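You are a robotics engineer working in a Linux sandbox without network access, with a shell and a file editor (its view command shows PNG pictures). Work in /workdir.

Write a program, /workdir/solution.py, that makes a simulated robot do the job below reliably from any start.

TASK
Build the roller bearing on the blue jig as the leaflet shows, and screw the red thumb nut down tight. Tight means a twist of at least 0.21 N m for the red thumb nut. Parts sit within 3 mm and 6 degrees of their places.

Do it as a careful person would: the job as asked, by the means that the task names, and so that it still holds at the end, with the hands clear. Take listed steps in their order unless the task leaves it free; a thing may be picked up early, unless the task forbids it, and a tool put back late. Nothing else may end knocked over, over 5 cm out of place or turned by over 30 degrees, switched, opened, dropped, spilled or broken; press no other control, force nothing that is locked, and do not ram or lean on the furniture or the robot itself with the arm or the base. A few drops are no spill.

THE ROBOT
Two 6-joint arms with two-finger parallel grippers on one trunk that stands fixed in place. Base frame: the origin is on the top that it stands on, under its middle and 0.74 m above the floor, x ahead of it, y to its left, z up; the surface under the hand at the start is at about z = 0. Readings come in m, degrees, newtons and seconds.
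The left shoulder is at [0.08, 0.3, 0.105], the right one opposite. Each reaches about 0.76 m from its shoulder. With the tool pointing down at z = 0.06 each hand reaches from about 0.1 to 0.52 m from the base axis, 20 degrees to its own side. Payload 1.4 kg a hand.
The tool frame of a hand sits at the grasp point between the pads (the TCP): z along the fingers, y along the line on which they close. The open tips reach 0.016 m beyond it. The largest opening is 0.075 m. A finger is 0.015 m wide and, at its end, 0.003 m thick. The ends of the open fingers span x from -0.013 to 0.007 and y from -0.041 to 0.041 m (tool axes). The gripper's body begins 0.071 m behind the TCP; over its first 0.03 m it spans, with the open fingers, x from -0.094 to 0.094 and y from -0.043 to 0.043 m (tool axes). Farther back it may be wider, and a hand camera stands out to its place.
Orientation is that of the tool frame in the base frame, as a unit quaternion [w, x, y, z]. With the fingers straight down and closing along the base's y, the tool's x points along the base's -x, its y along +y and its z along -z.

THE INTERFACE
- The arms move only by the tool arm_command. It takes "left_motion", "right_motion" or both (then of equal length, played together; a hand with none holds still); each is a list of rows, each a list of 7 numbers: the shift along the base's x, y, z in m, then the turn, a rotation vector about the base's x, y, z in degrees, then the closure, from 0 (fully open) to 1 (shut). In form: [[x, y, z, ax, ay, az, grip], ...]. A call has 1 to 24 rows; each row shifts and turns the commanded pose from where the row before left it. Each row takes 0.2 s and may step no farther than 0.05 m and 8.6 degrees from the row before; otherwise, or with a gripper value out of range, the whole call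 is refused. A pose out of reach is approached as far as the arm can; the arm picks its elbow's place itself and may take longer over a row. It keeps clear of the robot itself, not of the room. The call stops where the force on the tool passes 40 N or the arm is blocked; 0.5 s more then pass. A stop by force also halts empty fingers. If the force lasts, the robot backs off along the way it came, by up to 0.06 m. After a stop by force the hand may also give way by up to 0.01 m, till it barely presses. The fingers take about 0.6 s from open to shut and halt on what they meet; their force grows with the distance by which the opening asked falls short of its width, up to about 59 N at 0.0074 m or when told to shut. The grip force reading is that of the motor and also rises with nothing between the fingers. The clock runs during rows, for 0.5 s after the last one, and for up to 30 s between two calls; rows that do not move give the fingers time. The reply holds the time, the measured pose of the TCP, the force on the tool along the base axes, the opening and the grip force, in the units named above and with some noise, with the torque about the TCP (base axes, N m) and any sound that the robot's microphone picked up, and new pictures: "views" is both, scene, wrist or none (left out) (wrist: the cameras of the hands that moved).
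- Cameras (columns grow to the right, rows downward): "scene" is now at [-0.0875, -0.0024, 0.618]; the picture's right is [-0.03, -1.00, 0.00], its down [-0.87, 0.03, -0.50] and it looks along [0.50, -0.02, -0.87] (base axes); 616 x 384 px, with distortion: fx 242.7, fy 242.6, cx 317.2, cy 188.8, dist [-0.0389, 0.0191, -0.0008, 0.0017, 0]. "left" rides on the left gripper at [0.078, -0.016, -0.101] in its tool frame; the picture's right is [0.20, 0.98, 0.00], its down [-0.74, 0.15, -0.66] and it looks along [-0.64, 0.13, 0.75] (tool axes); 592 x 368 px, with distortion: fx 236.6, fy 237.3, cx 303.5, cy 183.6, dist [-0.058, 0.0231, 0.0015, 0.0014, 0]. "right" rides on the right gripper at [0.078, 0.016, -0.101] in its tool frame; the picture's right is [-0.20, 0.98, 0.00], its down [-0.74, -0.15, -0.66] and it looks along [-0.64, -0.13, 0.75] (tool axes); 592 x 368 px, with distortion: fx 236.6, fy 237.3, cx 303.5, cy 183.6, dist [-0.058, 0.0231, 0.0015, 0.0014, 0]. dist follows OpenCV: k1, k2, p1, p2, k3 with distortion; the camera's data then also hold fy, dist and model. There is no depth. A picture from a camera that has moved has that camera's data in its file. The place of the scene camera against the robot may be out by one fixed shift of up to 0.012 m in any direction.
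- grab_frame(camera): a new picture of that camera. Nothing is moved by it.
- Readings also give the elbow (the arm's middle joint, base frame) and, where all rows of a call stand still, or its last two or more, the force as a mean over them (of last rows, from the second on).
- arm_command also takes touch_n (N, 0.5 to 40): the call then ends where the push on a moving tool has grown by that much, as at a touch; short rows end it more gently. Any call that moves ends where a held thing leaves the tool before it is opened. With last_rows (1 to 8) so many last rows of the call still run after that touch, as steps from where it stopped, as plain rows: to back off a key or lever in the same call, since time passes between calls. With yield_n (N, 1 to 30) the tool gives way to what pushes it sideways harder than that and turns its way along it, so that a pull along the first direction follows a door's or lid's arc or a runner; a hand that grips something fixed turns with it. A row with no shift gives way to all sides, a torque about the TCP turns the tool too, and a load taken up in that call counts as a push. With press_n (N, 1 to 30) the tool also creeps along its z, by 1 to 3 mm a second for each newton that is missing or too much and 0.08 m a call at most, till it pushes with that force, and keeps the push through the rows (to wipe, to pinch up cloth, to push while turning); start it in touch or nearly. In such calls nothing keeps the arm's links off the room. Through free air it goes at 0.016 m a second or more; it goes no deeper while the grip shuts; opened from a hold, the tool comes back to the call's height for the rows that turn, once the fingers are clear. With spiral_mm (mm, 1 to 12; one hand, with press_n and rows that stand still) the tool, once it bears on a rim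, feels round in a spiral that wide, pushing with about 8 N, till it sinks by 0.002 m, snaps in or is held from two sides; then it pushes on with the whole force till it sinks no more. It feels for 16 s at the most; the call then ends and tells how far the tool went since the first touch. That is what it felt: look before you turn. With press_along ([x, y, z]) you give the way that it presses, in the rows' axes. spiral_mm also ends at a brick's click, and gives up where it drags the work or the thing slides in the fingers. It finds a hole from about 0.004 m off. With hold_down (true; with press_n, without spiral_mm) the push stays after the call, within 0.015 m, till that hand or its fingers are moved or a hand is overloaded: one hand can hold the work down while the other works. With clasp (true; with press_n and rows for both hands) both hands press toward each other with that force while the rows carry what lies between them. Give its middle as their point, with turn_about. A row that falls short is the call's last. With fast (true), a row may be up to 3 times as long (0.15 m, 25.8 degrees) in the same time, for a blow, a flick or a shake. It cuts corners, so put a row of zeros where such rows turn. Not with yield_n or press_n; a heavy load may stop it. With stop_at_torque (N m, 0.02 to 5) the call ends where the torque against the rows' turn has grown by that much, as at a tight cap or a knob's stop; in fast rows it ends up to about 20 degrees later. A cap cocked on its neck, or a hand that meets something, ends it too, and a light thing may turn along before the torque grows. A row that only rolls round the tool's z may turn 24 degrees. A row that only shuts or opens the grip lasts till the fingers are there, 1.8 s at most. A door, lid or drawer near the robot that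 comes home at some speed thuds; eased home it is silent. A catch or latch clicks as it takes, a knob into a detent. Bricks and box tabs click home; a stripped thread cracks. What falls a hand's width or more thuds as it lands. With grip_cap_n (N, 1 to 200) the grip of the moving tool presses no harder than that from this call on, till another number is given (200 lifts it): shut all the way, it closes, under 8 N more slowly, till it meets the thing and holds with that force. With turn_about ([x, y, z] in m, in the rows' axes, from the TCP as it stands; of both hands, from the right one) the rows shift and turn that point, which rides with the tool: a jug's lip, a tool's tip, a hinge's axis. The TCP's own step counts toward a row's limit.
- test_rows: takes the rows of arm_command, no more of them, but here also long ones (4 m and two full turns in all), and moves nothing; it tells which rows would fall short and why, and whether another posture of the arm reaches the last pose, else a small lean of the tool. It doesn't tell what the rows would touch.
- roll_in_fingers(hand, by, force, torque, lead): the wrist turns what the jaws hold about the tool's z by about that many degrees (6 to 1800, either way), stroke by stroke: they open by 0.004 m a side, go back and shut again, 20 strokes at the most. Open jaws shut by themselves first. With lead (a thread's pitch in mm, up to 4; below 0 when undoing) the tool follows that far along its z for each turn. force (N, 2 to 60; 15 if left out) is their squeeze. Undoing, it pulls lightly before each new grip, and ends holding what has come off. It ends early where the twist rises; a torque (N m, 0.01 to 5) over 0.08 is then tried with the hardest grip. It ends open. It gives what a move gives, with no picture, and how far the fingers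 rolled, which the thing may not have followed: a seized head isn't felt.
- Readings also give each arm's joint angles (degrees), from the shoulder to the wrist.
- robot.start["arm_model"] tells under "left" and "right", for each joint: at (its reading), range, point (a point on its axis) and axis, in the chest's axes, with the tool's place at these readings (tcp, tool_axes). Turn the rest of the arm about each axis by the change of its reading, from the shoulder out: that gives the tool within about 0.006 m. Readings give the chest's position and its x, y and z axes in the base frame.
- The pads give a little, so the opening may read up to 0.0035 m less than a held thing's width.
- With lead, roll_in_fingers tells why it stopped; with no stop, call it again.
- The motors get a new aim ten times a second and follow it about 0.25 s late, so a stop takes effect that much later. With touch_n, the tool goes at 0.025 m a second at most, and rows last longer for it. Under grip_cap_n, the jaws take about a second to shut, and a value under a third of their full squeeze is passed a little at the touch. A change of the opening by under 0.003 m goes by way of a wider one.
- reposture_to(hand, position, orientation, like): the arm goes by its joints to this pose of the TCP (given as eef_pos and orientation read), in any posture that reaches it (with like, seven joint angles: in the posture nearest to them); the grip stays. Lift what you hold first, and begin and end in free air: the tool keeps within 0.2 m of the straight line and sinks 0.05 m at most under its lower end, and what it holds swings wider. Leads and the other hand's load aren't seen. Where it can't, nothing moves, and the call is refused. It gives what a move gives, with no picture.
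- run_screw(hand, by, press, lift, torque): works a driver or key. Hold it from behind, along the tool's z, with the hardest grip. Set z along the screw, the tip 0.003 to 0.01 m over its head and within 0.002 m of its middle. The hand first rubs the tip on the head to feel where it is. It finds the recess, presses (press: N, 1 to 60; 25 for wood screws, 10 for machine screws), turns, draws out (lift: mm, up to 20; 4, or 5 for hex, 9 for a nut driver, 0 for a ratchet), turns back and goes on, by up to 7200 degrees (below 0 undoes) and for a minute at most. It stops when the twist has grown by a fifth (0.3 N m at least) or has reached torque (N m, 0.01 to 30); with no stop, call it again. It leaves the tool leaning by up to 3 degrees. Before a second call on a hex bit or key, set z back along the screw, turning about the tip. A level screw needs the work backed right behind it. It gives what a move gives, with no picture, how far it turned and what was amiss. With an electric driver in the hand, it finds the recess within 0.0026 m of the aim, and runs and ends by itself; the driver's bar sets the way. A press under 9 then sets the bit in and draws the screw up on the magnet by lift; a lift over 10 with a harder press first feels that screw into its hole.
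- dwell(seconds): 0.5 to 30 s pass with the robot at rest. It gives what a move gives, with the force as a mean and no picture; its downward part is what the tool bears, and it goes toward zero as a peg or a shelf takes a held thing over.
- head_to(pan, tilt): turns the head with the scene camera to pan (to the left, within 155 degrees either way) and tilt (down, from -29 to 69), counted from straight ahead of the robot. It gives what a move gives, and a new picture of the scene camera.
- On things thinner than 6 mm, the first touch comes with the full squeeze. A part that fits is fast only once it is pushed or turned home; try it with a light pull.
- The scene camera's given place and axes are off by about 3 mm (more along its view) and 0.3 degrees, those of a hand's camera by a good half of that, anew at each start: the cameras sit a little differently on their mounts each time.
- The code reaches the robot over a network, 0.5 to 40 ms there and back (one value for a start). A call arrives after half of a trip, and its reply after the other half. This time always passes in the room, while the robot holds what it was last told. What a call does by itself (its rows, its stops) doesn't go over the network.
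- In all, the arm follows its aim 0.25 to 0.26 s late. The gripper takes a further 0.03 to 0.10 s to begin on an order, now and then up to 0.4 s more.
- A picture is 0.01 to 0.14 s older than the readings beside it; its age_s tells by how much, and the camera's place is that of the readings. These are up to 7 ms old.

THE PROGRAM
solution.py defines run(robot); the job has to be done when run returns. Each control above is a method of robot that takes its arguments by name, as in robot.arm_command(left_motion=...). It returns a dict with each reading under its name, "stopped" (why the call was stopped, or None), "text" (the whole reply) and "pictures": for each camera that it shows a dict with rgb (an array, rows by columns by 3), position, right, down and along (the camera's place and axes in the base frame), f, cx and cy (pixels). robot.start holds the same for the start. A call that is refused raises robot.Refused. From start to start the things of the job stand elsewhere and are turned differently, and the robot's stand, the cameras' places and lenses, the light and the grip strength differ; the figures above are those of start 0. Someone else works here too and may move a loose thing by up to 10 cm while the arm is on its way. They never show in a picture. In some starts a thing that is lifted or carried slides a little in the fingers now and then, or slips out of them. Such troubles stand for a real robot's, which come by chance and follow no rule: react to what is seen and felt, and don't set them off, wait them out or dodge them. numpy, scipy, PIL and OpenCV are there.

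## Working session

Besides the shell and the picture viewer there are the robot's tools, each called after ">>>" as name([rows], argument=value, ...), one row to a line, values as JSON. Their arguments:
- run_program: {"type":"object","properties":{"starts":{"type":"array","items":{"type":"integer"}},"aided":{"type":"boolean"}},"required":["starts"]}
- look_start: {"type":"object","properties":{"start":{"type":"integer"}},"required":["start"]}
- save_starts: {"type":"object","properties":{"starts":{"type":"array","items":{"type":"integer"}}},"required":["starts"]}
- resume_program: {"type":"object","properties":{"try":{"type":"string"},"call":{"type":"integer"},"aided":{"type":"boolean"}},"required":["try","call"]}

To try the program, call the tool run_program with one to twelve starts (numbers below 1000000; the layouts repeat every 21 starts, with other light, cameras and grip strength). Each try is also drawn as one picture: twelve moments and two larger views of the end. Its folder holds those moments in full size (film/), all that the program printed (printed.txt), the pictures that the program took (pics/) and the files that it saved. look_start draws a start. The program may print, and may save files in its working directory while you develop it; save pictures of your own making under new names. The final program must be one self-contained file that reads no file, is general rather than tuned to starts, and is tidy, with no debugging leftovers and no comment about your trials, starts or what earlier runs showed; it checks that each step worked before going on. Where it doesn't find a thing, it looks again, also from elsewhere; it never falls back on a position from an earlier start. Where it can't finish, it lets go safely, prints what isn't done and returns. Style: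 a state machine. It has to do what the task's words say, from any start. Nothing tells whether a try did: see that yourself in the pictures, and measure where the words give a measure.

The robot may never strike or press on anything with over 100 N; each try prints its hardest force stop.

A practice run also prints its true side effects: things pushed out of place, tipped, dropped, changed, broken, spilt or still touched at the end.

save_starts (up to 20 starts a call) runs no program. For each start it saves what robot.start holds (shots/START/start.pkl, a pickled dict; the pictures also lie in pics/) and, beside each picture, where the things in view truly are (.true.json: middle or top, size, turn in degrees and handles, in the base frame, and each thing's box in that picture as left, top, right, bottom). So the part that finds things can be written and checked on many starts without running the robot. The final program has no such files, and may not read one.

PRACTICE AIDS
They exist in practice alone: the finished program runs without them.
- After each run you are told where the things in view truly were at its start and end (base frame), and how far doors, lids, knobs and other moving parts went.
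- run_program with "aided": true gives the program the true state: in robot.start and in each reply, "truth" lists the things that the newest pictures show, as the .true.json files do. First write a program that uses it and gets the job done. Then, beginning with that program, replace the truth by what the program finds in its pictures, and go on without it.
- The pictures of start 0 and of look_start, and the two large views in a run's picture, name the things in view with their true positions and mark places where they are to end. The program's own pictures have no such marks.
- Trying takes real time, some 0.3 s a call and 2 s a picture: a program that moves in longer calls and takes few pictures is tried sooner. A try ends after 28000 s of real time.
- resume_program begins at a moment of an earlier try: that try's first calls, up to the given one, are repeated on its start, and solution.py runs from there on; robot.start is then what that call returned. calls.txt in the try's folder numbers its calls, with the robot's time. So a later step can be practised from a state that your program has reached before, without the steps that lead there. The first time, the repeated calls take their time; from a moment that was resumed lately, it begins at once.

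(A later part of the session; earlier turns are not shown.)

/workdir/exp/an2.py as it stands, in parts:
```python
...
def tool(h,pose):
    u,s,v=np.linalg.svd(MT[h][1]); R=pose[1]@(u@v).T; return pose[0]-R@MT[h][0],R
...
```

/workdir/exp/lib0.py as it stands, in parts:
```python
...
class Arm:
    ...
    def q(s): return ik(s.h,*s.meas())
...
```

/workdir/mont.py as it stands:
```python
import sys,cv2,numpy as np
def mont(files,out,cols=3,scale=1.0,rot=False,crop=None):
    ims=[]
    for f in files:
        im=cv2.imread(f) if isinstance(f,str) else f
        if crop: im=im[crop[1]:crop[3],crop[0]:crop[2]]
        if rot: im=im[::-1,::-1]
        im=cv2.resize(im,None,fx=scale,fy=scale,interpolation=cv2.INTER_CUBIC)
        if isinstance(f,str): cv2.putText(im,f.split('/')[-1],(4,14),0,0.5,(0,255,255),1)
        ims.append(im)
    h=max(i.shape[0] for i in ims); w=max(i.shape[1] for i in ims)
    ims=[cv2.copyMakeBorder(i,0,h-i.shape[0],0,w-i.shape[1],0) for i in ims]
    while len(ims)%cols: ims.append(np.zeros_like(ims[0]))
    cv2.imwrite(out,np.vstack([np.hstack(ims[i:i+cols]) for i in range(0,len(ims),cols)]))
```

View /workdir/v/a.png

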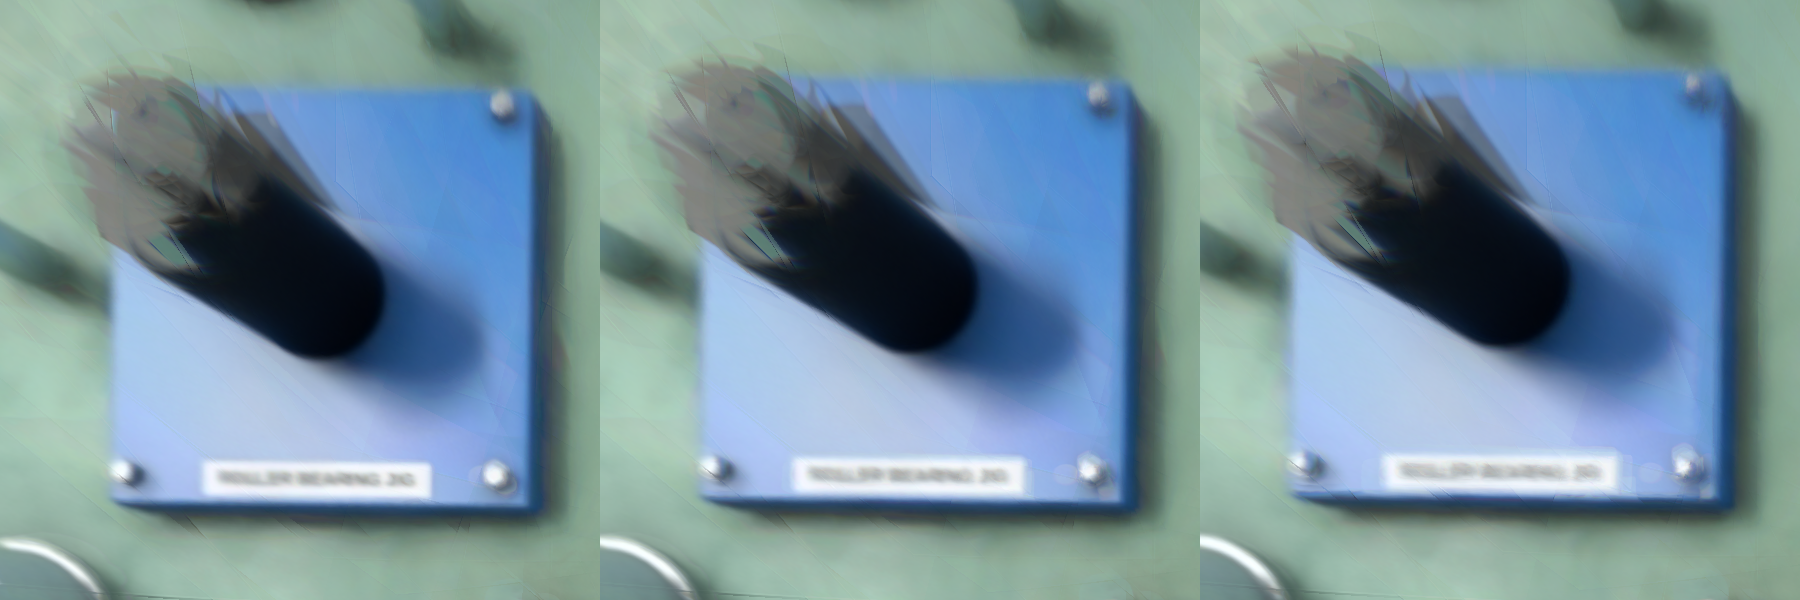

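```bash
mkdir -p /workdir/src; cd /workdir; cat > src/a_kin.py <<'EOF'
"""Build the roller bearing on the blue jig and screw the red thumb nut tight.

The head camera finds the parts; the hand cameras measure each of them, the
part in the fingers and the jig from close by.  The job is a state machine
(class Job).  Lengths are in m and angles in radians unless a name says else.
"""
import cv2
import numpy as np
from scipy import ndimage
from scipy.optimize import least_squares
from scipy.spatial.transform import Rotation

MM = 1e-3
DEG = np.pi / 180
UP = np.array([0.0, 0.0, 1.0])

# --------------------------------------------------------------------------
# Poses and kinematics
# --------------------------------------------------------------------------


def rot_x(a):
    c, s = np.cos(a), np.sin(a)
    return np.array([[1, 0, 0], [0, c, -s], [0, s, c]])


def rot_y(a):
    c, s = np.cos(a), np.sin(a)
    return np.array([[c, 0, s], [0, 1, 0], [-s, 0, c]])


def rot_z(a):
    c, s = np.cos(a), np.sin(a)
    return np.array([[c, -s, 0], [s, c, 0], [0, 0, 1]])


def rot_vec(v):
    return cv2.Rodrigues(np.asarray(v, float))[0]


def vec_of(rot):
    return Rotation.from_matrix(rot).as_rotvec()


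def wrap(a, period=2 * np.pi):
    return (a + period / 2) % period - period / 2


def unit(v):
    return v / (np.linalg.norm(v, axis=-1, keepdims=True) + 1e-12)


def heading(a):
    return np.array([np.cos(a), np.sin(a), 0.0])


def flat_distance(a, b):
    return float(np.hypot(a[0] - b[0], a[1] - b[1]))


class Pose:
    """A frame: its origin p and its axes, the columns of R."""

    def __init__(self, p=(0, 0, 0), R=None):
        self.p = np.array(p, float)
        self.R = np.eye(3) if R is None else R

    def __matmul__(self, other):
        return Pose(self.p + self.R @ other.p, self.R @ other.R)

    def inv(self):
        return Pose(-self.R.T @ self.p, self.R.T)

    def to_world(self, points):
        return points @ self.R.T + self.p

    def to_local(self, points):
        return (points - self.p) @ self.R

    def shifted(self, step):
        return Pose(self.p + step, self.R)

    def nudged(self, twist):
        """Shifted by twist[:3] and turned about its origin by twist[3:]."""
        return Pose(self.p + twist[:3], rot_vec(twist[3:]) @ self.R)

    def twist_to(self, other):
        return np.r_[other.p - self.p, vec_of(other.R @ self.R.T)]

    @property
    def yaw(self):
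        return float(np.arctan2(self.R[1, 0], self.R[0, 0]))

    @property
    def tilt(self):
        return float(np.arccos(np.clip(self.R[2, 2], -1, 1)))


FINGERS_DOWN = np.diag([-1.0, 1.0, -1.0])
FLANGE_TO_TOOL = np.array([[0, 0, 1.0], [0, 1, 0], [-1, 0, 0]])
WRIST_TO_TCP = np.array([0.044, 0.0, 0.1663])
SIDE = {"left": 1, "right": -1}
UPPER_ARM, FOREARM, WRIST_LINK = 0.264, np.array([0.245, 0.0, 0.06]), 0.074


def tool_axes(yaw, pitch=0.0, roll=0.0):
    """Fingers down, the camera looking along yaw; pitch tips them that way."""
    return rot_z(yaw) @ rot_y(-pitch) @ rot_x(roll) @ FINGERS_DOWN


def arm_base(hand):
    return np.array([0.06, 0.3 * SIDE[hand], 0.105])


def arm_chain(hand, q):
    """The tool's pose and the places of shoulder, elbow and both wrist joints."""
    R = rot_z(q[0])
    shoulder = arm_base(hand) + R[:, 0] * 0.02
    R = R @ rot_y(q[1])
    elbow = shoulder + R[:, 2] * UPPER_ARM
    R = R @ rot_y(q[2])
    wrist = elbow + R @ FOREARM
    R = R @ rot_y(q[3])
    swivel = wrist + R[:, 0] * WRIST_LINK
    R = R @ rot_z(q[4]) @ rot_x(q[5]) @ FLANGE_TO_TOOL
    return Pose(swivel + R @ WRIST_TO_TCP, R), (shoulder, elbow, wrist, swivel)


def forward(hand, q):
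    return arm_chain(hand, q)[0]


def inverse(hand, tool):
    """The elbow-up joint angles for a pose of the tool; None if it is too far."""
    w = tool.p - tool.R @ WRIST_TO_TCP - arm_base(hand)
    swing = np.arctan2(w[1], w[0])
    m = rot_z(-swing) @ tool.R @ FLANGE_TO_TOOL.T
    dip = np.arctan2(-m[2, 0], m[0, 0])
    r = np.hypot(w[0], w[1]) - 0.02 - WRIST_LINK * np.cos(dip)
    z = w[2] + WRIST_LINK * np.sin(dip)
    d = np.hypot(r, z)
    c = (UPPER_ARM ** 2 + d * d - FOREARM @ FOREARM) / (2 * UPPER_ARM * d)
    if abs(c) > 1:
        return None
    lean = np.arctan2(r, z) - np.arccos(c)
    rise = np.arctan2(z - UPPER_ARM * np.cos(lean), r - UPPER_ARM * np.sin(lean))
    bend = np.arctan2(FOREARM[2], FOREARM[0]) - rise - lean
    return np.array([swing, lean, bend, dip - lean - bend,
                     np.arcsin(np.clip(m[1, 0], -1, 1)), np.arctan2(-m[1, 2], m[1, 1])])


def joints_of_reading(hand, a):
    s = SIDE[hand]
    return np.array([-s * a[0], a[1], a[3] - 90, a[4], s * (a[5] - 90), -s * a[6]]) * DEG


def reading_of_joints(hand, q):
    s, d = SIDE[hand], q / DEG
    return [float(v) for v in (-s * d[0], d[1], 0, d[2] + 90, d[3], 90 + s * d[4], -s * d[5])]


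JOINT_LOW = np.array([-140, -60, -70, -88, -88, -118]) * DEG
JOINT_HIGH = np.array([140, 110, 85, 88, 88, 118]) * DEG


def joint_room(q):
    """How far the nearest joint is from its end; below zero past it."""
    return -1.0 if q is None else float(np.minimum(q - JOINT_LOW, JOINT_HIGH - q).min())
EOF
cat > src/b_view.py <<'EOF'


# --------------------------------------------------------------------------
# Pictures
# --------------------------------------------------------------------------

BENCH_GREEN = np.array([0.50, 0.66, 0.555])


class View:
    """A picture with its camera; colours are balanced on the green bench."""

    def __init__(self, picture, pose=None):
        self.focal = np.array([picture["f"], picture.get("fy", picture["f"])])
        self.middle = np.array([picture["cx"], picture["cy"]])
        self.dist = np.array(picture.get("dist", np.zeros(5)), float)
        axes = np.array([picture["right"], picture["down"], picture["along"]]).T
        self.told = Pose(picture["position"], Rotation.from_matrix(axes).as_matrix())
        self.pose = pose or self.told
        self.raw = np.asarray(picture["rgb"], np.float32) / 255
        self.height, self.width = self.raw.shape[:2]
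        self.hidden = np.zeros((self.height, self.width), np.uint8)
        self.rgb = self.raw

    def bench_colour(self):
        """The commonest greenish colour where the picture shows the bench's plane."""
        v, u = np.mgrid[2:self.height:4, 2:self.width:4].reshape(2, -1)
        rays = self.rays(np.c_[u, v])
        colours = self.raw[v, u][(rays[:, 2] < -0.5 * np.linalg.norm(rays, axis=1))] + 0.01
        ratio = np.log(colours[:, 1:2] / colours[:, ::2])
        green = (ratio.sum(1) > 0.2) & (ratio.min(1) > -0.02) & (ratio.max(1) < 0.7)
        green &= (colours[:, 1] > 0.2) & (colours[:, 1] < 0.97)
        return np.median(colours[green], axis=0) if green.sum() > 200 else None

    def balance(self, bench):
        self.rgb = self.raw * (BENCH_GREEN / bench).astype(np.float32)
        return self

    def project(self, points, pose=None):
        c = (pose or self.pose).to_local(points)
        depth = np.maximum(c[..., 2], 1e-3)
        x, y = c[..., 0] / depth, c[..., 1] / depth
        k1, k2, p1, p2, k3 = self.dist
        r = np.minimum(x * x + y * y, 4.0)
        g = 1 + r * (k1 + r * (k2 + r * k3))
        return np.stack([x * g + 2 * p1 * x * y + p2 * (r + 2 * x * x),
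                         y * g + 2 * p2 * x * y + p1 * (r + 2 * y * y)], -1) * self.focal + self.middle

    def rays(self, pixels):
        seen = (np.asarray(pixels, float) - self.middle) / self.focal
        true = cv2.undistortPoints(seen.reshape(-1, 1, 2), np.eye(3), self.dist).reshape(-1, 2)
        return np.c_[true, np.ones(len(true))] @ self.pose.R.T

    def on_plane(self, pixels, z):
        rays = self.rays(pixels)
        return self.pose.p + rays * ((z - self.pose.p[2]) / np.minimum(rays[:, 2], -1e-6))[:, None]

    def shows(self, pixels, margin=2):
        """Which pixels lie in the picture and are not covered by the robot."""
        u, v = pixels[..., 0], pixels[..., 1]
        inside = (u >= margin) & (u < self.width - 1 - margin) & (v >= margin) & (v < self.height - 1 - margin)
        u, v = np.where(inside, u + 0.5, 0).astype(int), np.where(inside, v + 0.5, 0).astype(int)
        return inside & (self.hidden[v, u] == 0)

    def sample(self, pixels, smooth=False):
        """The colours at pixels, an array of rows by columns by 2."""
        return cv2.remap(self.rgb, pixels.astype(np.float32), None,
                         cv2.INTER_CUBIC if smooth else cv2.INTER_LINEAR, borderMode=cv2.BORDER_REPLICATE)

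    def hide(self, corners, margin=2):
        """Mark the convex body with these corners as covering the picture."""
        corners = corners[self.pose.to_local(corners)[:, 2] > 0.01]
        if len(corners) >= 3:
            hull = cv2.convexHull(np.clip(self.project(corners), -3000, 3000).round().astype(np.int32))
            cv2.fillConvexPoly(self.hidden, hull, 1)
            cv2.polylines(self.hidden, [hull], True, 1, 2 * margin + 1)
EOF
cat > dev.py <<'EOF'
import glob,pickle,json,sys,time
exec(''.join(open(f).read() for f in sorted(glob.glob('/workdir/src/*.py'))))
np.set_printoptions(precision=4,suppress=True,linewidth=200)
from mont import mont
def start(i): return pickle.load(open(f'/workdir/shots/{i}/start.pkl','rb'))
def truth(i,cams=('scene','left','right')):
    out={}
    for c in cams:
        for t in json.load(open(f'/workdir/shots/{i}/pics/000_{c}.true.json'))['things']: out[(t['name'],tuple(t['centre']))]=t
    return list(out.values())
def bgr(v): return np.clip(v.rgb[...,::-1]*255,0,255).astype(np.uint8)
EOF
cat > exp/an5.py <<'EOF'
import sys; sys.path.insert(0,'/workdir')
from dev import *
P=pickle.load(open('exp/P.pkl','rb'))
V=[View(p,Pose(*po)) for p,po,n in P if n>=10]
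def meas(v,X,T,reach,w=None):
    uv=v.project(X); t=unit(v.project(X+T*1e-4)-uv); n=np.c_[t[:,1],-t[:,0]]
    s=np.arange(-reach,reach+.01,0.25); S=uv[:,None]+n[:,None]*s[None,:,None]
    c=v.sample(S,True); g=c[:,4:]-c[:,:-4]; g=np.linalg.norm(g,axis=2) if w is None else np.abs(g@w)
    k=g[:,1:-1].argmax(1)+1; i=np.arange(len(k)); a,b,d=g[i,k-1],g[i,k],g[i,k+1]
    off=s[k+2]+0.25*np.clip((a-d)/(2*(a-2*b+d)-1e-9),-1,1)
    ok=v.shows(uv,5)&(b>0.04)&(k>1)&(k<g.shape[1]-2)
    return uv+n*off[:,None],n,ok
def circle(c,r,z,a): return np.c_[c[0]+r*np.cos(a),c[1]+r*np.sin(a),np.full(len(a),z)],np.c_[-np.sin(a),np.cos(a),0*a]
def fit(model,x0,views,name,reaches=(4,3,2,2)):
    x=np.array(x0,float)
    for reach in reaches:
        M=[]
        for v in views:
            X,T,w=model(x,v,v.pose); q,n,ok=meas(v,X,T,reach,w); M.append((v,q,n,ok,x.copy()))
        def f(y): return np.concatenate([((v.project(model(y,v,v.pose)[0])-q)*n).sum(1)[ok] for v,q,n,ok,_ in M]+[(y-x0)*10])
        s=least_squares(f,x,loss='cauchy',f_scale=0.3,x_scale=1e-3); x=s.x
    print(name,(x*1e3).round(2),'med',np.median(abs(s.fun)).round(3),len(s.fun)); return x
if __name__=='__main__':
    for v in V:
        v.hidden[130:]=0
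        cv2.fillPoly(v.hidden,[np.array([[0,368],[100,240],[232,130],[262,130],[262,280],[345,280],[345,130],[385,130],[520,240],[592,368]])],1)
    def plate(x,v,cam):
        X=[];T=[]; c=np.array([x[0],x[1],0])
        for k in range(4):
            d=heading(x[2]+k*np.pi/2); t=heading(x[2]+k*np.pi/2+np.pi/2)
            near=(cam.p-np.array([0.27,0.07,0]))@heading(k*np.pi/2)>0.07
            X.append(c+d*(x[5] if near else x[3])+np.linspace(-0.055,0.055,30)[:,None]*t+UP*(x[6] if near else x[4])); T.append(np.tile(t,(30,1)))
        return np.vstack(X),np.vstack(T),np.array([0,-1,1.])
    x=fit(plate,[0.27,0.067,0,0.07,0,0.07,-0.012],V,'plate')
    def arc(v,c,far,half): return np.arctan2(v.pose.p[1]-c[1],v.pose.p[0]-c[0])+np.pi*far+np.linspace(-half,half,24)
    c=x[:2]
    fit(lambda x,v,cam:(*circle(x,x[2],x[3],arc(v,c,0,1.3)),None),[*c,0.021,0],V,'post foot')
    fit(lambda x,v,cam:(*circle(x,x[2],x[3],arc(v,c,1,1.5)),None),[*c,0.02,0.043],V,'post top far')
    for cc in ((0.356,-0.216),(0.264,-0.31),(0.386,-0.158),(0.161,-0.002),(0.143,-0.141),(0.371,0.034)):
        fit(lambda x,v,cam:(*circle(x,x[2],x[3],np.linspace(0,6.2,24)),np.array([1,-1.,1])),[*cc,0.0073,0.012],V,'roller %s'%(cc,),(5,4,3,2,2))
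    L=[]
    for v in V:
        uv=v.project(np.array([[*c,0.04]]))[0]; d=v.pose.to_local(np.array([*c,0.04]))[2]
        if v.shows(uv[None],40)[0] and len(L)<8:
            s=450/(0.11*237/d); M=np.array([[-s,0,225+s*uv[0]],[0,-s,225+s*uv[1]]]); im=cv2.warpAffine(bgr(v),M,(450,450),flags=cv2.INTER_CUBIC)
            for z in np.arange(0.04,0.081,0.01):
                p=v.project(np.array([[*c,z]]))[0]@M[:,:2].T+M[:,2]; cv2.circle(im,tuple(p.round().astype(int)),2,(0,0,255),-1)
            L.append(im)
    mont(L,'v/a.png',4)
EOF
python3 exp/an5.py
```

```text
plate [271.5   67.91 -10.33  70.05  -0.44  69.59 -11.1 ] med 0.226 1185
post foot [271.63  68.16  21.88   0.4 ] med 0.148 340
post top far [271.08  67.78  21.49  42.86] med 0.189 255
roller (0.356, -0.216) [ 354.34 -218.67    7.26   12.43] med 0.235 322
roller (0.264, -0.31) [ 261.14 -311.8     7.25   12.07] med 0.346 460
roller (0.386, -0.158) [ 385.66 -161.73    7.26   12.46] med 0.245 357
roller (0.161, -0.002) [161.48  -2.83   7.19  12.55] med 0.295 257
roller (0.143, -0.141) [ 142.15 -141.49    7.38   12.43] med 0.272 310
roller (0.371, 0.034) [372.38  31.14   7.36  12.56] med 0.244 251
```

View /workdir/v/a.png

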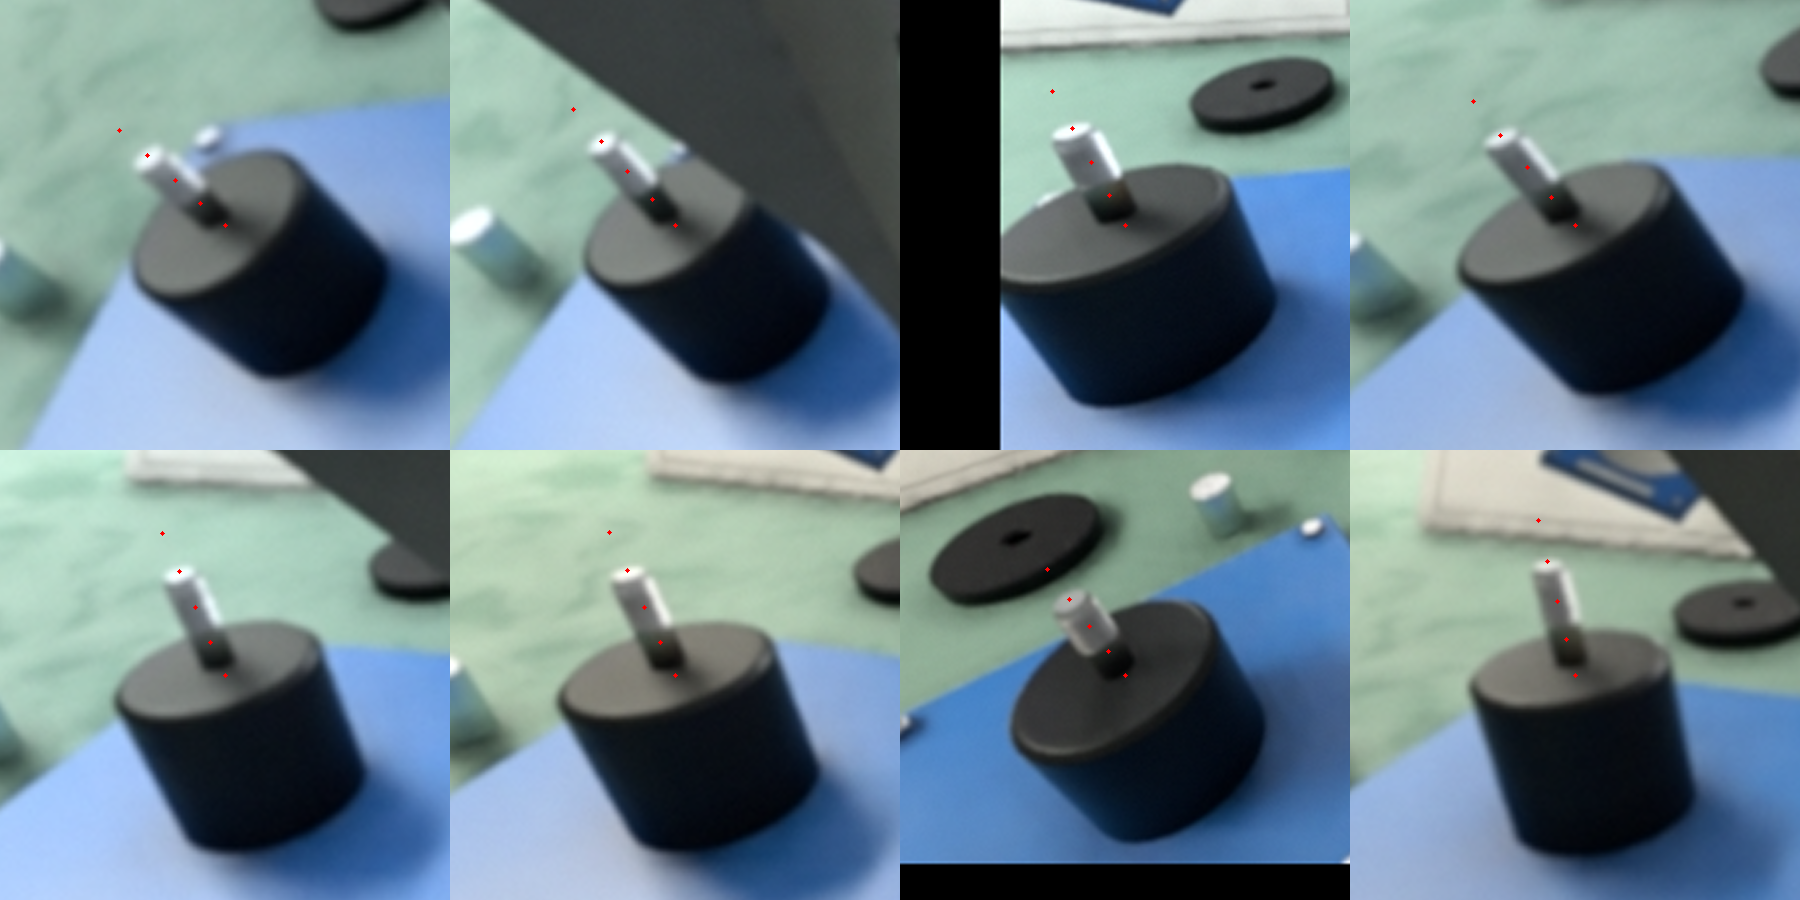

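```bash
cd /workdir; cat > exp/an6.py <<'EOF'
import sys; sys.path.insert(0,'/workdir'); sys.path.insert(0,'/workdir/exp')
from an5 import *
log=pickle.load(open('/workdir/runs/006_start0/log.pkl','rb'))
def view(i):
    h,c,r=log[i-1]; v=View(r['pictures'][h]); v.balance(v.bench_colour())
    if h=='left':
        v.pose=v.pose.nudged(np.zeros(6))
    return v
def polar(v,pose,z,rmax,n=240):
    r=np.linspace(0,rmax,n); a=np.linspace(0,2*np.pi,300); X=np.stack([r[None]*np.cos(a)[:,None],r[None]*np.sin(a)[:,None],np.full((300,n),z)],-1)
    return v.sample(v.project(pose.to_world(X)),True)
def fitring(v,c,circles,w=np.array([1,-1.,1]),reaches=(10,7,4,3,2,2)):
    # circles: (r,z,free) ; the first radius is fixed and gives the scale
    x=np.r_[c,0,0,0,[k[0] for k in circles[1:]]]; x0=x.copy(); a=np.linspace(0,6.23,90)
    def model(x):
        P=Pose(x[:3],rot_vec([x[3],x[4],0])); X=[];T=[]
        for j,(r,z) in enumerate(circles):
            p,t=circle((0,0),r if j==0 else x[4+j],z,a); X.append(P.to_world(p)); T.append(t@P.R.T)
        return np.vstack(X),np.vstack(T),P
    for reach in reaches:
        X,T,P=model(x); q,n,ok=meas(v,X,T,reach,w)
        s=least_squares(lambda y:np.r_[((v.project(model(y)[0])-q)*n).sum(1)[ok],(y-x0)[:5]*[30,30,100,10,10]],x,loss='cauchy',f_scale=0.5,x_scale=1e-3); x=s.x
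    print((x[:3]*1e3).round(1),(x[3:5]/DEG).round(1),(x[5:]*1e3).round(2),np.median(abs(s.fun)).round(2)); return model(x)[2]
def overlay(v,P,circles,half,out=600,pts=None):
    uv=v.project(P.p[None]+[0,0,0.012])[0]; s=out/(2*half*237/v.pose.to_local(P.p)[2]); M=np.array([[-s,0,out/2+s*uv[0]],[0,-s,out/2+s*uv[1]]]); im=cv2.warpAffine(bgr(v),M,(out,out),flags=cv2.INTER_CUBIC)
    Q=[P.to_world(circle((0,0),r,z,np.linspace(0,6.2,60))[0]) for r,z in circles]+([P.to_world(pts)] if pts is not None else [])
    for p in v.project(np.vstack(Q))@M[:,:2].T+M[:,2]: cv2.circle(im,tuple(p.round().astype(int)),1,(0,0,255),-1)
    return im
if __name__=='__main__':
    L=[]
    for i in (16,18):
        v=view(i); P=fitring(v,(0.418,0.465),[(0.05,0.035),(0.043,0.035)]); L.append(overlay(v,P,[(0.05,0.035),(0.043,0.035),(0.043,0.001)],0.07))
    for i in (28,30,32):
        v=view(i); P=fitring(v,(0.16,0.177),[(0.029,0.030),(0.022,0.030)]); 
        if i!=30: L.append(overlay(v,P,[(0.029,0.030),(0.022,0.030),(0.0325,0.005),(0.022,0.001)],0.05))
    for i in (21,24,26):
        v=view(i); P=fitring(v,(0.195,0.403),[(0.029,0.013),(0.022,0.013)])
        if i!=26: L.append(overlay(v,P,[(0.029,0.013),(0.022,0.013),(0.0325,0.005),(0.022,0.001)],0.045))
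    mont(L,'v/a.png',3)
EOF
python3 exp/an6.py
```

```text
[415.  461.1  -5.5] [0.5 4. ] [45.16] 0.35
[422.7 467.7 -11.2] [-0.3  3.3] [50.] 0.32
[132.6 171.5  44.6] [-28.4  25.8] [29.] 0.27
[150.3 177.9 -13.1] [-10.   19.4] [28.97] 0.31
[164.5 178.2 -23.5] [  3.4 -13.8] [29.] 0.25
[194.7 394.5  10.4] [-11.    6.9] [21.16] 0.2
[191.  402.1   8.6] [11.3 35.3] [23.93] 0.28
[192.6 398.6  -3.4] [ 0.9 -3.8] [23.51] 0.24
```

View /workdir/v/a.png

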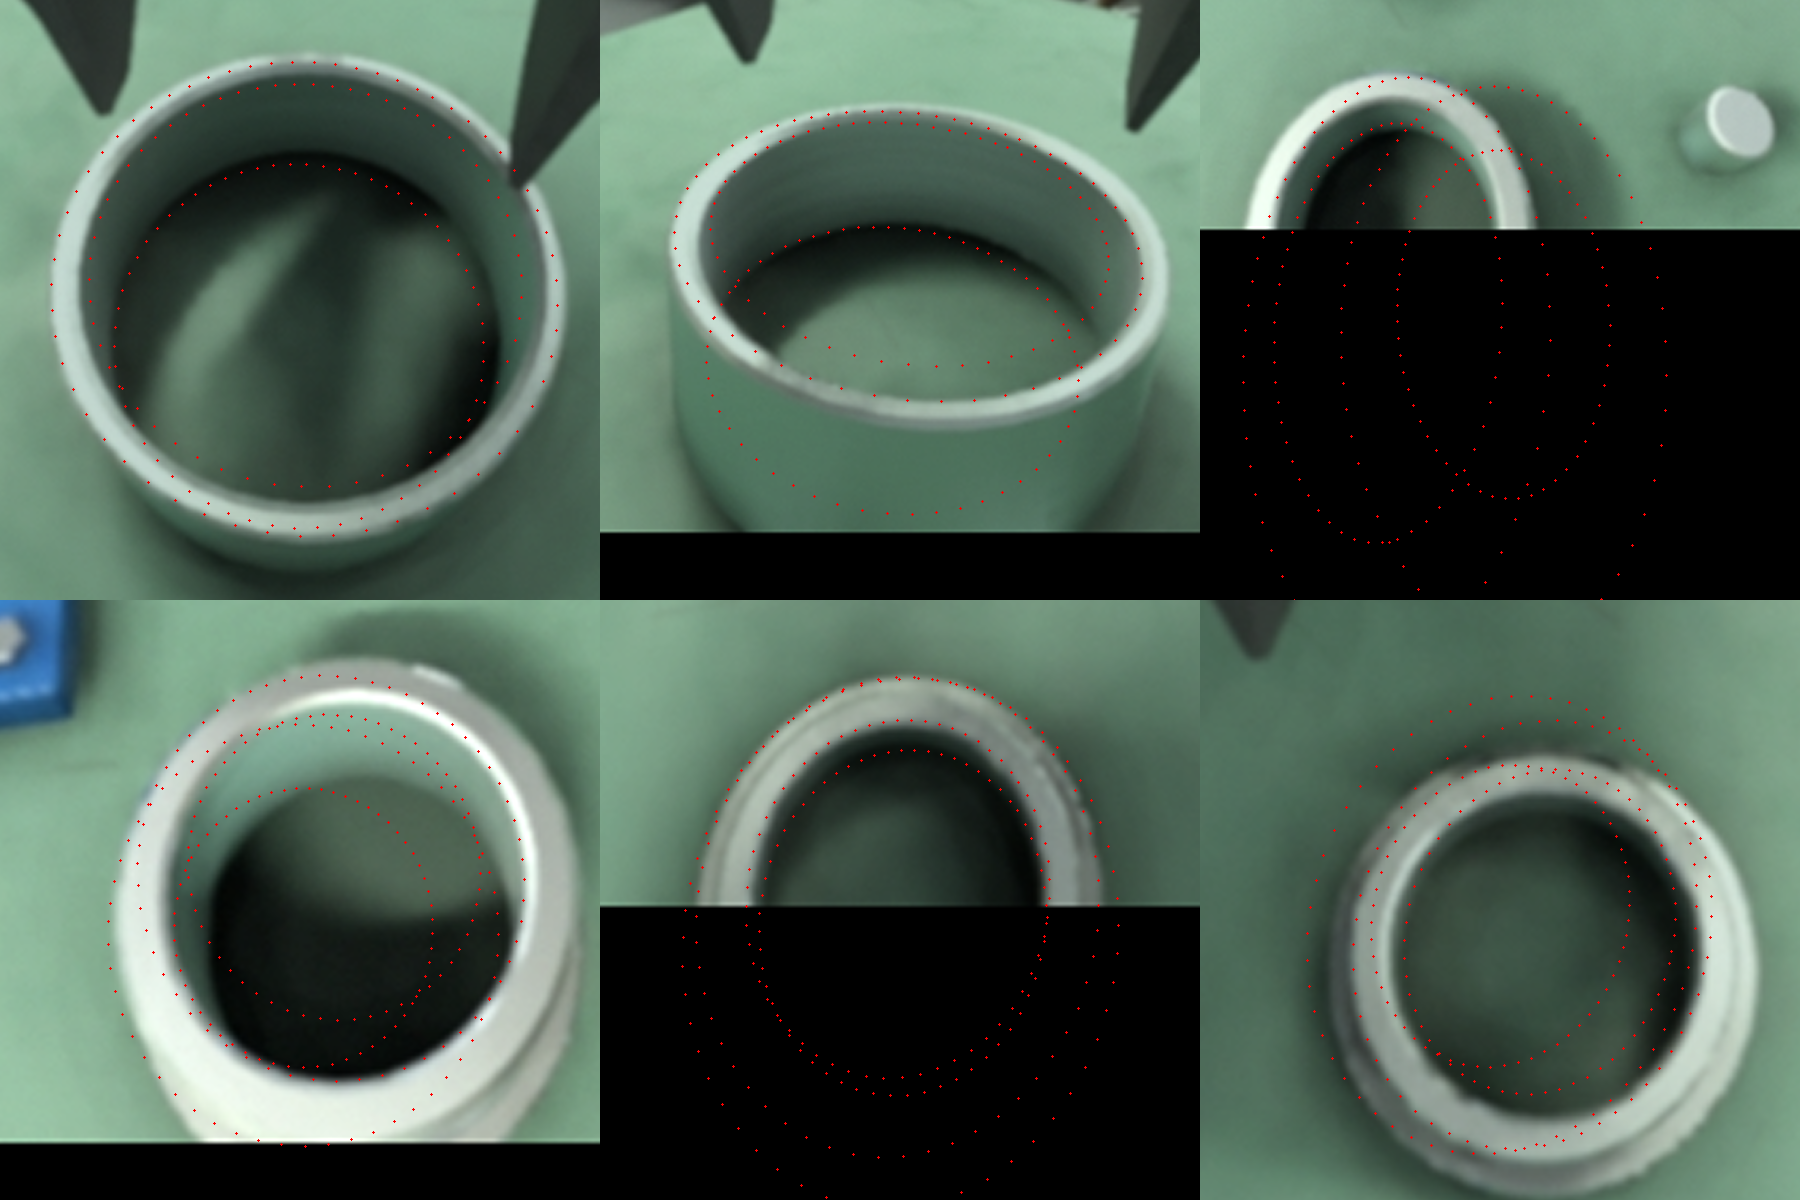

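```bash
cd /workdir; cat > exp/an7.py <<'EOF'
import sys; sys.path.insert(0,'/workdir'); sys.path.insert(0,'/workdir/exp')
from an6 import *
def toolview(i):
    h,c,r=log[i-1]; v=View(r['pictures'][h]); q=r[h+'_orientation']; T=Pose(r[h+'_eef_pos'],Rotation.from_quat([*q[1:],q[0]]).as_matrix()); v.pose=T.inv()@v.pose; return v,r[h+'_gripper_width']
L=[]
def plane(v,f,a,b):
    A,B=np.meshgrid(np.linspace(*a,480),np.linspace(*b,720)); im=np.clip(v.sample(v.project(f(A,B)),True)[...,::-1]*400,0,255).astype(np.uint8).copy()
    for x in np.arange(-0.1,0.1,0.01):
        u=int((x-a[0])/(a[1]-a[0])*479); w=int((x-b[0])/(b[1]-b[0])*719); c=(0,0,255) if abs(x)<1e-6 else (0,200,200)
        im[::4,u:u+1]=c if 0<=u<480 else im[::4,u:u+1]; im[w:w+1,::4]=c if 0<=w<720 else im[w:w+1,::4]
    return im
for i,s in((51,1),(51,-1),(63,-1)):
    v,w=toolview(i); print(w); L.append(plane(v,lambda A,B:np.stack([A,0*A+s*w/2,B],-1),(-0.05,0.02),(-0.08,0.025)))
v,w=toolview(57); print(w); L.append(plane(v,lambda A,B:np.stack([0*A+0.007,A,B],-1),(-0.035,0.035),(-0.08,0.025)))
mont(L,'v/a.png',4)
EOF
python3 exp/an7.py
```

```text
0.075
0.075
0.0748
0.0003
```

View /workdir/v/a.png

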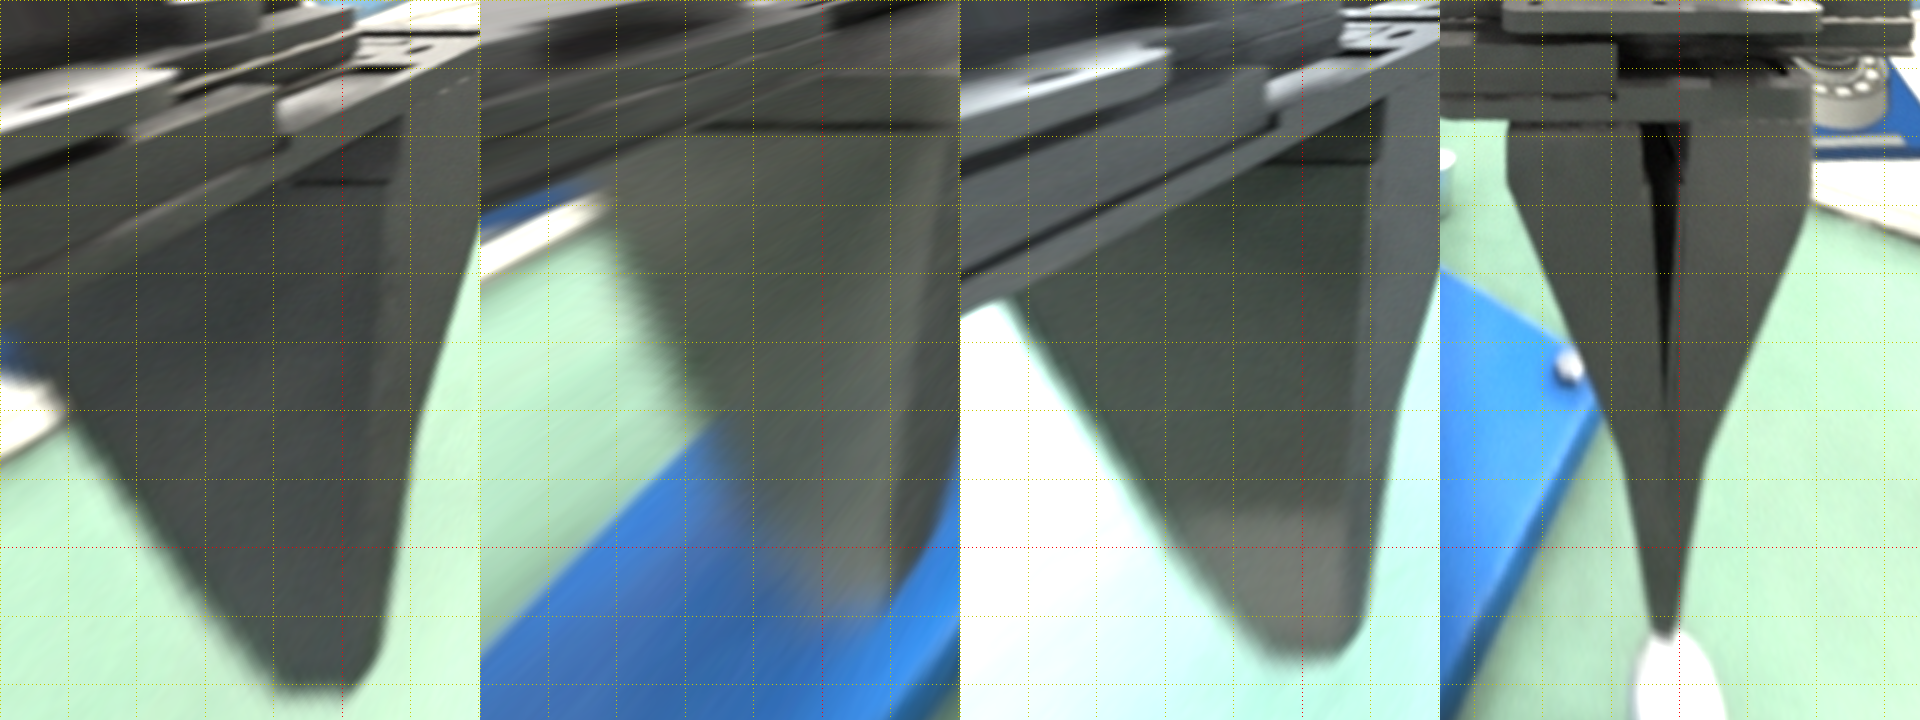

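```bash
cd /workdir; cat > src/c_fit.py <<'EOF'


# --------------------------------------------------------------------------
# Fitting outlines to pictures
# --------------------------------------------------------------------------


class Outline:
    """Edge points of a body, the way along the edge and out of it at each, and a
    cue: the colour weights by which the inside should exceed the outside."""

    def __init__(self, points, along, out, cue):
        self.points = np.asarray(points, float).reshape(-1, 3)
        self.along, self.out, self.cue = (np.broadcast_to(a, self.points.shape) for a in (along, out, cue))

    def fields(self):
        return self.points, self.along, self.out, self.cue

    def __add__(self, other):
        return Outline(*(np.vstack(pair) for pair in zip(self.fields(), other.fields())))

    def __getitem__(self, keep):
        return Outline(*(a[keep] for a in self.fields()))

    def __len__(self):
        return len(self.points)

    def moved(self, pose):
        return Outline(pose.to_world(self.points), self.along @ pose.R.T, self.out @ pose.R.T, self.cue)


def circle_edge(radius, z, cue, count, bore=False, start=0.0, span=2 * np.pi):
    a = start + (np.arange(count) + 0.5) * span / count
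    out = np.c_[np.cos(a), np.sin(a), 0 * a]
    return Outline(out * radius + UP * z, np.cross(UP, out), -out if bore else out, cue)


def line_edge(a, b, out, cue, count):
    a, b = np.array(a, float), np.array(b, float)
    return Outline(a + np.outer((np.arange(count) + 0.5) / count, b - a), unit(b - a), np.array(out, float), cue)


def behind(points, eye, tube, margin=0.0):
    """Which points a tube (bore, radius, foot, top) about the z axis hides from the eye."""
    bore, radius, foot, top = tube
    d = eye - points
    dz = np.where(np.abs(d[:, 2]) < 1e-9, 1e-9, d[:, 2])
    ends = np.sort(np.c_[foot - margin - points[:, 2], top + margin - points[:, 2]] / dz[:, None], axis=1).clip(0, 1)
    nearest = -(points[:, :2] * d[:, :2]).sum(1) / ((d[:, :2] ** 2).sum(1) + 1e-12)
    steps = np.c_[ends, np.clip(nearest, ends[:, 0], ends[:, 1])]
    r = np.linalg.norm(points[:, None, :2] + steps[..., None] * d[:, None, :2], axis=2)
    return (ends[:, 1] > ends[:, 0]) & (r[:, 2] < radius + margin) & (r.max(1) > bore - margin)


def in_picture(view, edges):
    """Pixels and outward normals of edges that are given in the base frame."""
    pixels = view.project(edges.points)
    along = unit(view.project(edges.points + 1e-4 * edges.along) - pixels)
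    normal = np.c_[along[:, 1], -along[:, 0]]
    out = view.project(edges.points + 1e-4 * edges.out) - pixels
    return pixels, normal * np.where((normal * out).sum(1) < 0, -1, 1)[:, None]


def edge_steps(view, pixels, normal, cue, reach):
    """Where along each normal the cued colour step lies, and how strong it is."""
    pitch = 0.25
    along = np.arange(-reach - 1, reach + 1.01, pitch)
    level = (view.sample(pixels[:, None] + normal[:, None] * along[None, :, None], True) * cue[:, None]).sum(2)
    step, along = level[:, :-6] - level[:, 6:], along[3:-3]
    peak = (step[:, 1:-1] >= step[:, :-2]) & (step[:, 1:-1] > step[:, 2:])
    k = (np.where(peak, step[:, 1:-1], 0) * (1 - 0.4 * (along[1:-1] / reach) ** 2)).argmax(1) + 1
    rows = np.arange(len(k))
    a, b, c = step[rows, k - 1], step[rows, k], step[rows, k + 1]
    shift = np.clip((a - c) / np.minimum(2 * (a - 2 * b + c), -1e-9), -1, 1)
    return along[k] + pitch * shift, np.where(peak[rows, k - 1], b, 0)


FAINT_STEP, CLEAR_STEP = 0.025, 0.10


def match_scores(view, edges, shifts, gap=1.2):
    """How well edges in the base frame match the picture after each of the shifts."""
    normal = in_picture(view, edges)[1] * gap
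    pixels = view.project(edges.points[None] + shifts[:, None])
    step = ((view.sample(pixels - normal) - view.sample(pixels + normal)) * edges.cue).sum(2)
    seen = view.shows(pixels)
    return (np.tanh(step / CLEAR_STEP) * seen).sum(1) / np.maximum(seen.sum(1), 0.5 * len(edges))


def grid_shifts(radius, pitch, a=(1.0, 0, 0), b=(0, 1.0, 0)):
    steps = np.arange(-np.ceil(radius / pitch), np.ceil(radius / pitch) + 1) * pitch
    i, j = (g.ravel() for g in np.meshgrid(steps, steps))
    keep = np.hypot(i, j) <= radius + 0.5 * pitch
    return np.outer(i[keep], a) + np.outer(j[keep], b)


class Fit:
    """A body's pose as one picture shows it; support is the share of its visible
    edges that were found, information the weight of the twist about pivot."""

    def __init__(self, pose, support=0.0, count=0, information=None, edges=None):
        self.pose, self.support, self.count, self.information, self.edges = pose, support, count, information, edges


def fit_outline(view, shape, pose, spread, search=0.0, prior=None, pivot=None, covers=(), reaches=(3, 2, 1.5, 1.5)):
    """Fit shape (eye -> Outline, in the body's frame) to a view, starting at pose.

    spread holds the doubt about the prior pose (shift, then turn about pivot, in
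    the base frame, or a matrix whose columns are the doubtful twists); search
    is how far to look sideways first; covers are (pose, tube) that hide edges.
    """
    prior = prior or pose
    pivot = Pose(prior.p if pivot is None else pivot)
    spread = np.diag(spread) if np.ndim(spread) == 1 else spread

    def edges_at(body):
        edges = shape(body.to_local(view.pose.p)).moved(body)
        for frame, tube in covers:
            edges = edges[~behind(frame.to_local(edges.points), frame.to_local(view.pose.p), tube, 1.5 * MM)]
        return edges

    def body_at(twist):
        return pivot.nudged(twist) @ pivot.inv() @ prior

    edges = edges_at(pose)
    if len(edges) < 6:
        return Fit(pose)
    if search:
        pixel = np.linalg.norm(edges.points.mean(0) - view.pose.p) / view.focal[0]
        shifts = grid_shifts(search, max(pixel, search / 25))
        scores = match_scores(view, edges[::1 + len(edges) // 150], shifts)
        pose = pose.shifted(shifts[np.argmax(scores - 0.1 * (shifts ** 2).sum(1) / search ** 2)])
    x = np.linalg.lstsq(spread, pivot.twist_to(pose @ prior.inv() @ pivot), rcond=1e-6)[0]
    for reach in reaches:
        body = body_at(spread @ x)
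        edges = edges_at(body)
        if len(edges) >= 6:
            pixels, normal = in_picture(view, edges)
            seen = view.shows(pixels)
            edges, pixels, normal = edges[seen], pixels[seen], normal[seen]
        if len(edges) < 6:
            return Fit(pose)
        offset, strength = edge_steps(view, pixels, normal, edges.cue, reach)
        trust = np.clip((strength - FAINT_STEP) / (CLEAR_STEP - FAINT_STEP), 0, 1)
        lever = edges.points - (pivot.p + (spread @ x)[:3])
        pull = np.stack([((view.project(edges.points + 1e-5 * e) - pixels) * normal).sum(1) / 1e-5 for e in np.eye(3)], 1)
        slope = np.c_[pull, np.cross(lever, pull)]
        jacobian, step = slope @ spread, np.zeros(len(x))
        noise = 0.25 * np.sqrt(max(1.0, len(edges) / 30))
        for width in (reach, reach / 2, 0.5, 0.4):
            weight = trust / (1 + ((offset - jacobian @ step) / width) ** 2) / noise ** 2
            step = np.linalg.solve(jacobian.T @ (weight[:, None] * jacobian) + np.eye(len(x)),
                                   jacobian.T @ (weight * offset) - x)
        x = x + step
    found = (strength > FAINT_STEP) & (np.abs(offset - jacobian @ step) < 0.8)
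    return Fit(body_at(spread @ x), float(found.mean()), int(found.sum()),
               slope.T @ (weight[:, None] * slope), edges)
EOF
cat >> dev.py <<'EOF'
def tool_read(r,h):
    q=r[h+'_orientation']; return Pose(r[h+'_eef_pos'],Rotation.from_quat([*q[1:],q[0]]).as_matrix())
def draw(v,edges,centre,half,out=450,label='',flip=True,gain=1.0):
    uv=v.project(np.array(centre)[None])[0]; s=out/(2*half*v.focal[0]/v.pose.to_local(np.array(centre))[2]); f=-s if flip else s
    M=np.array([[f,0,out/2-f*uv[0]],[0,f,out/2-f*uv[1]]]); b=np.clip(bgr(v)*gain,0,255).astype(np.uint8); im=cv2.warpAffine(b,M,(out,out),flags=cv2.INTER_CUBIC)
    cols=[(0,0,255),(255,0,255),(0,255,255),(255,128,0)]
    for k,e in enumerate(edges):
        if e is None: continue
        pts=e.points if hasattr(e,'points') else e
        if len(pts)==0: continue
        for p in v.project(pts)@M[:,:2].T+M[:,2]: cv2.circle(im,tuple(int(t) for t in (p*8).round()),8,cols[k%4],-1,cv2.LINE_AA,3)
    cv2.putText(im,label,(4,16),0,0.5,(0,255,255),1); return im
EOF
cat > exp/an8.py <<'EOF'
import sys; sys.path.insert(0,'/workdir')
from dev import *
DARK=np.array([-.3,-.4,-.3])
def fingers(p,w):
    a1,a2,c1,c2,t1,t2,zt,xt=p; o=None
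    for s in (1,-1):
        e=line_edge((a1,s*w/2,0.012),(a2,s*w/2,-0.008),(0,-s,0),DARK,14)+line_edge((c1,s*(w/2+t1),0.010),(c2,s*(w/2+t2),-0.008),(0,s,0),DARK,14)+line_edge((xt,s*(w/2+0.0002),zt),(xt,s*(w/2+0.0012),zt),(0,0,1),DARK,3)
        o=e if o is None else o+e
    return o
p=np.array([-0.007,-0.025,0.006,0.008,0.002,0.0055,0.016,0.0])
V=[]
for i in sorted(int(d.split('/')[-1]) for d in glob.glob('shots/*')):
    r=start(i)
    for h in ('left','right'):
        v=View(r['pictures'][h]); v.pose=tool_read(r,h).inv()@v.pose; V.append([v,Pose(),r[h+'_gripper_width'],i,h])
for it in range(4):
    M=[]
    for e in V:
        v,pose,w=e[:3]
        f=fit_outline(v,lambda eye:fingers(p,0.075),pose,[2*MM]*3+[0.002]*3,search=0.005*(it==0),prior=Pose()); e[1]=f.pose
        ed=fingers(p,0.075).moved(f.pose); px,n=in_picture(v,ed); off,st=edge_steps(v,px,n,ed.cue,2); M.append((v,px+n*off[:,None],n,st>0.05,f))
    def res(x): 
        E=fingers(x[:8],0.075).points; T=x[8:].reshape(-1,3)
        return np.concatenate([((v.project(E@f.pose.R.T+t)-q)*n).sum(1)[ok] for (v,q,n,ok,f),t in zip(M,T)]+[T.ravel()*100,T.mean(0)*1e4,[(x[7]-0.0)*1e2,(x[6]-0.016)*1e2]])
    s=least_squares(res,np.r_[p,np.array([e[1].p for e in V]).ravel()],loss='soft_l1',f_scale=0.3,x_scale=1e-3,max_nfev=8); p=s.x[:8]
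    for e,t in zip(V,s.x[8:].reshape(-1,3)): e[1]=Pose(t,e[1].R)
    print((p*1e3).round(2),np.median(abs(s.fun)),np.sort([m[4].support for m in M])[[0,3,20]])
T=np.array([e[1].p for e in V])*1e3; print(T[::2].mean(0),T[1::2].mean(0),T.std(0),T[:4])
mont([draw(e[0],[fingers(p,0.075).moved(e[1])],(0,0,0.005),0.05,label=str(e[3:])) for e in V[:4]],'v/a.png',4)
EOF
python3 exp/an8.py
```

```text
[ -7.93 -23.95   6.22   6.08   3.18   6.61  16.2    0.2 ] 0.08987403007827988 [0.5806 0.6613 0.7258]
[ -8.65 -24.67   6.3    6.22   3.4    6.64  18.23  -0.36] 0.09320177597861487 [0.7581 0.8226 0.9355]
[ -8.77 -24.5    6.33   6.32   3.36   6.55  17.99  -0.51] 0.09656929558499616 [0.7581 0.8226 0.9355]
[ -8.78 -24.49   6.34   6.35   3.35   6.54  20.13  -2.21] 0.09385646102676967 [0.7419 0.8226 0.9355]
[-0.3326 -0.6067  0.5849] [ 0.332  -0.0747 -0.5845] [1.4301 1.1503 1.5652] [[-1.2958 -1.7484  1.128 ]
 [-0.1508  0.4514  0.1692]
 [-1.226  -1.7511  0.2666]
 [ 1.1273 -1.3237 -1.9202]]
```

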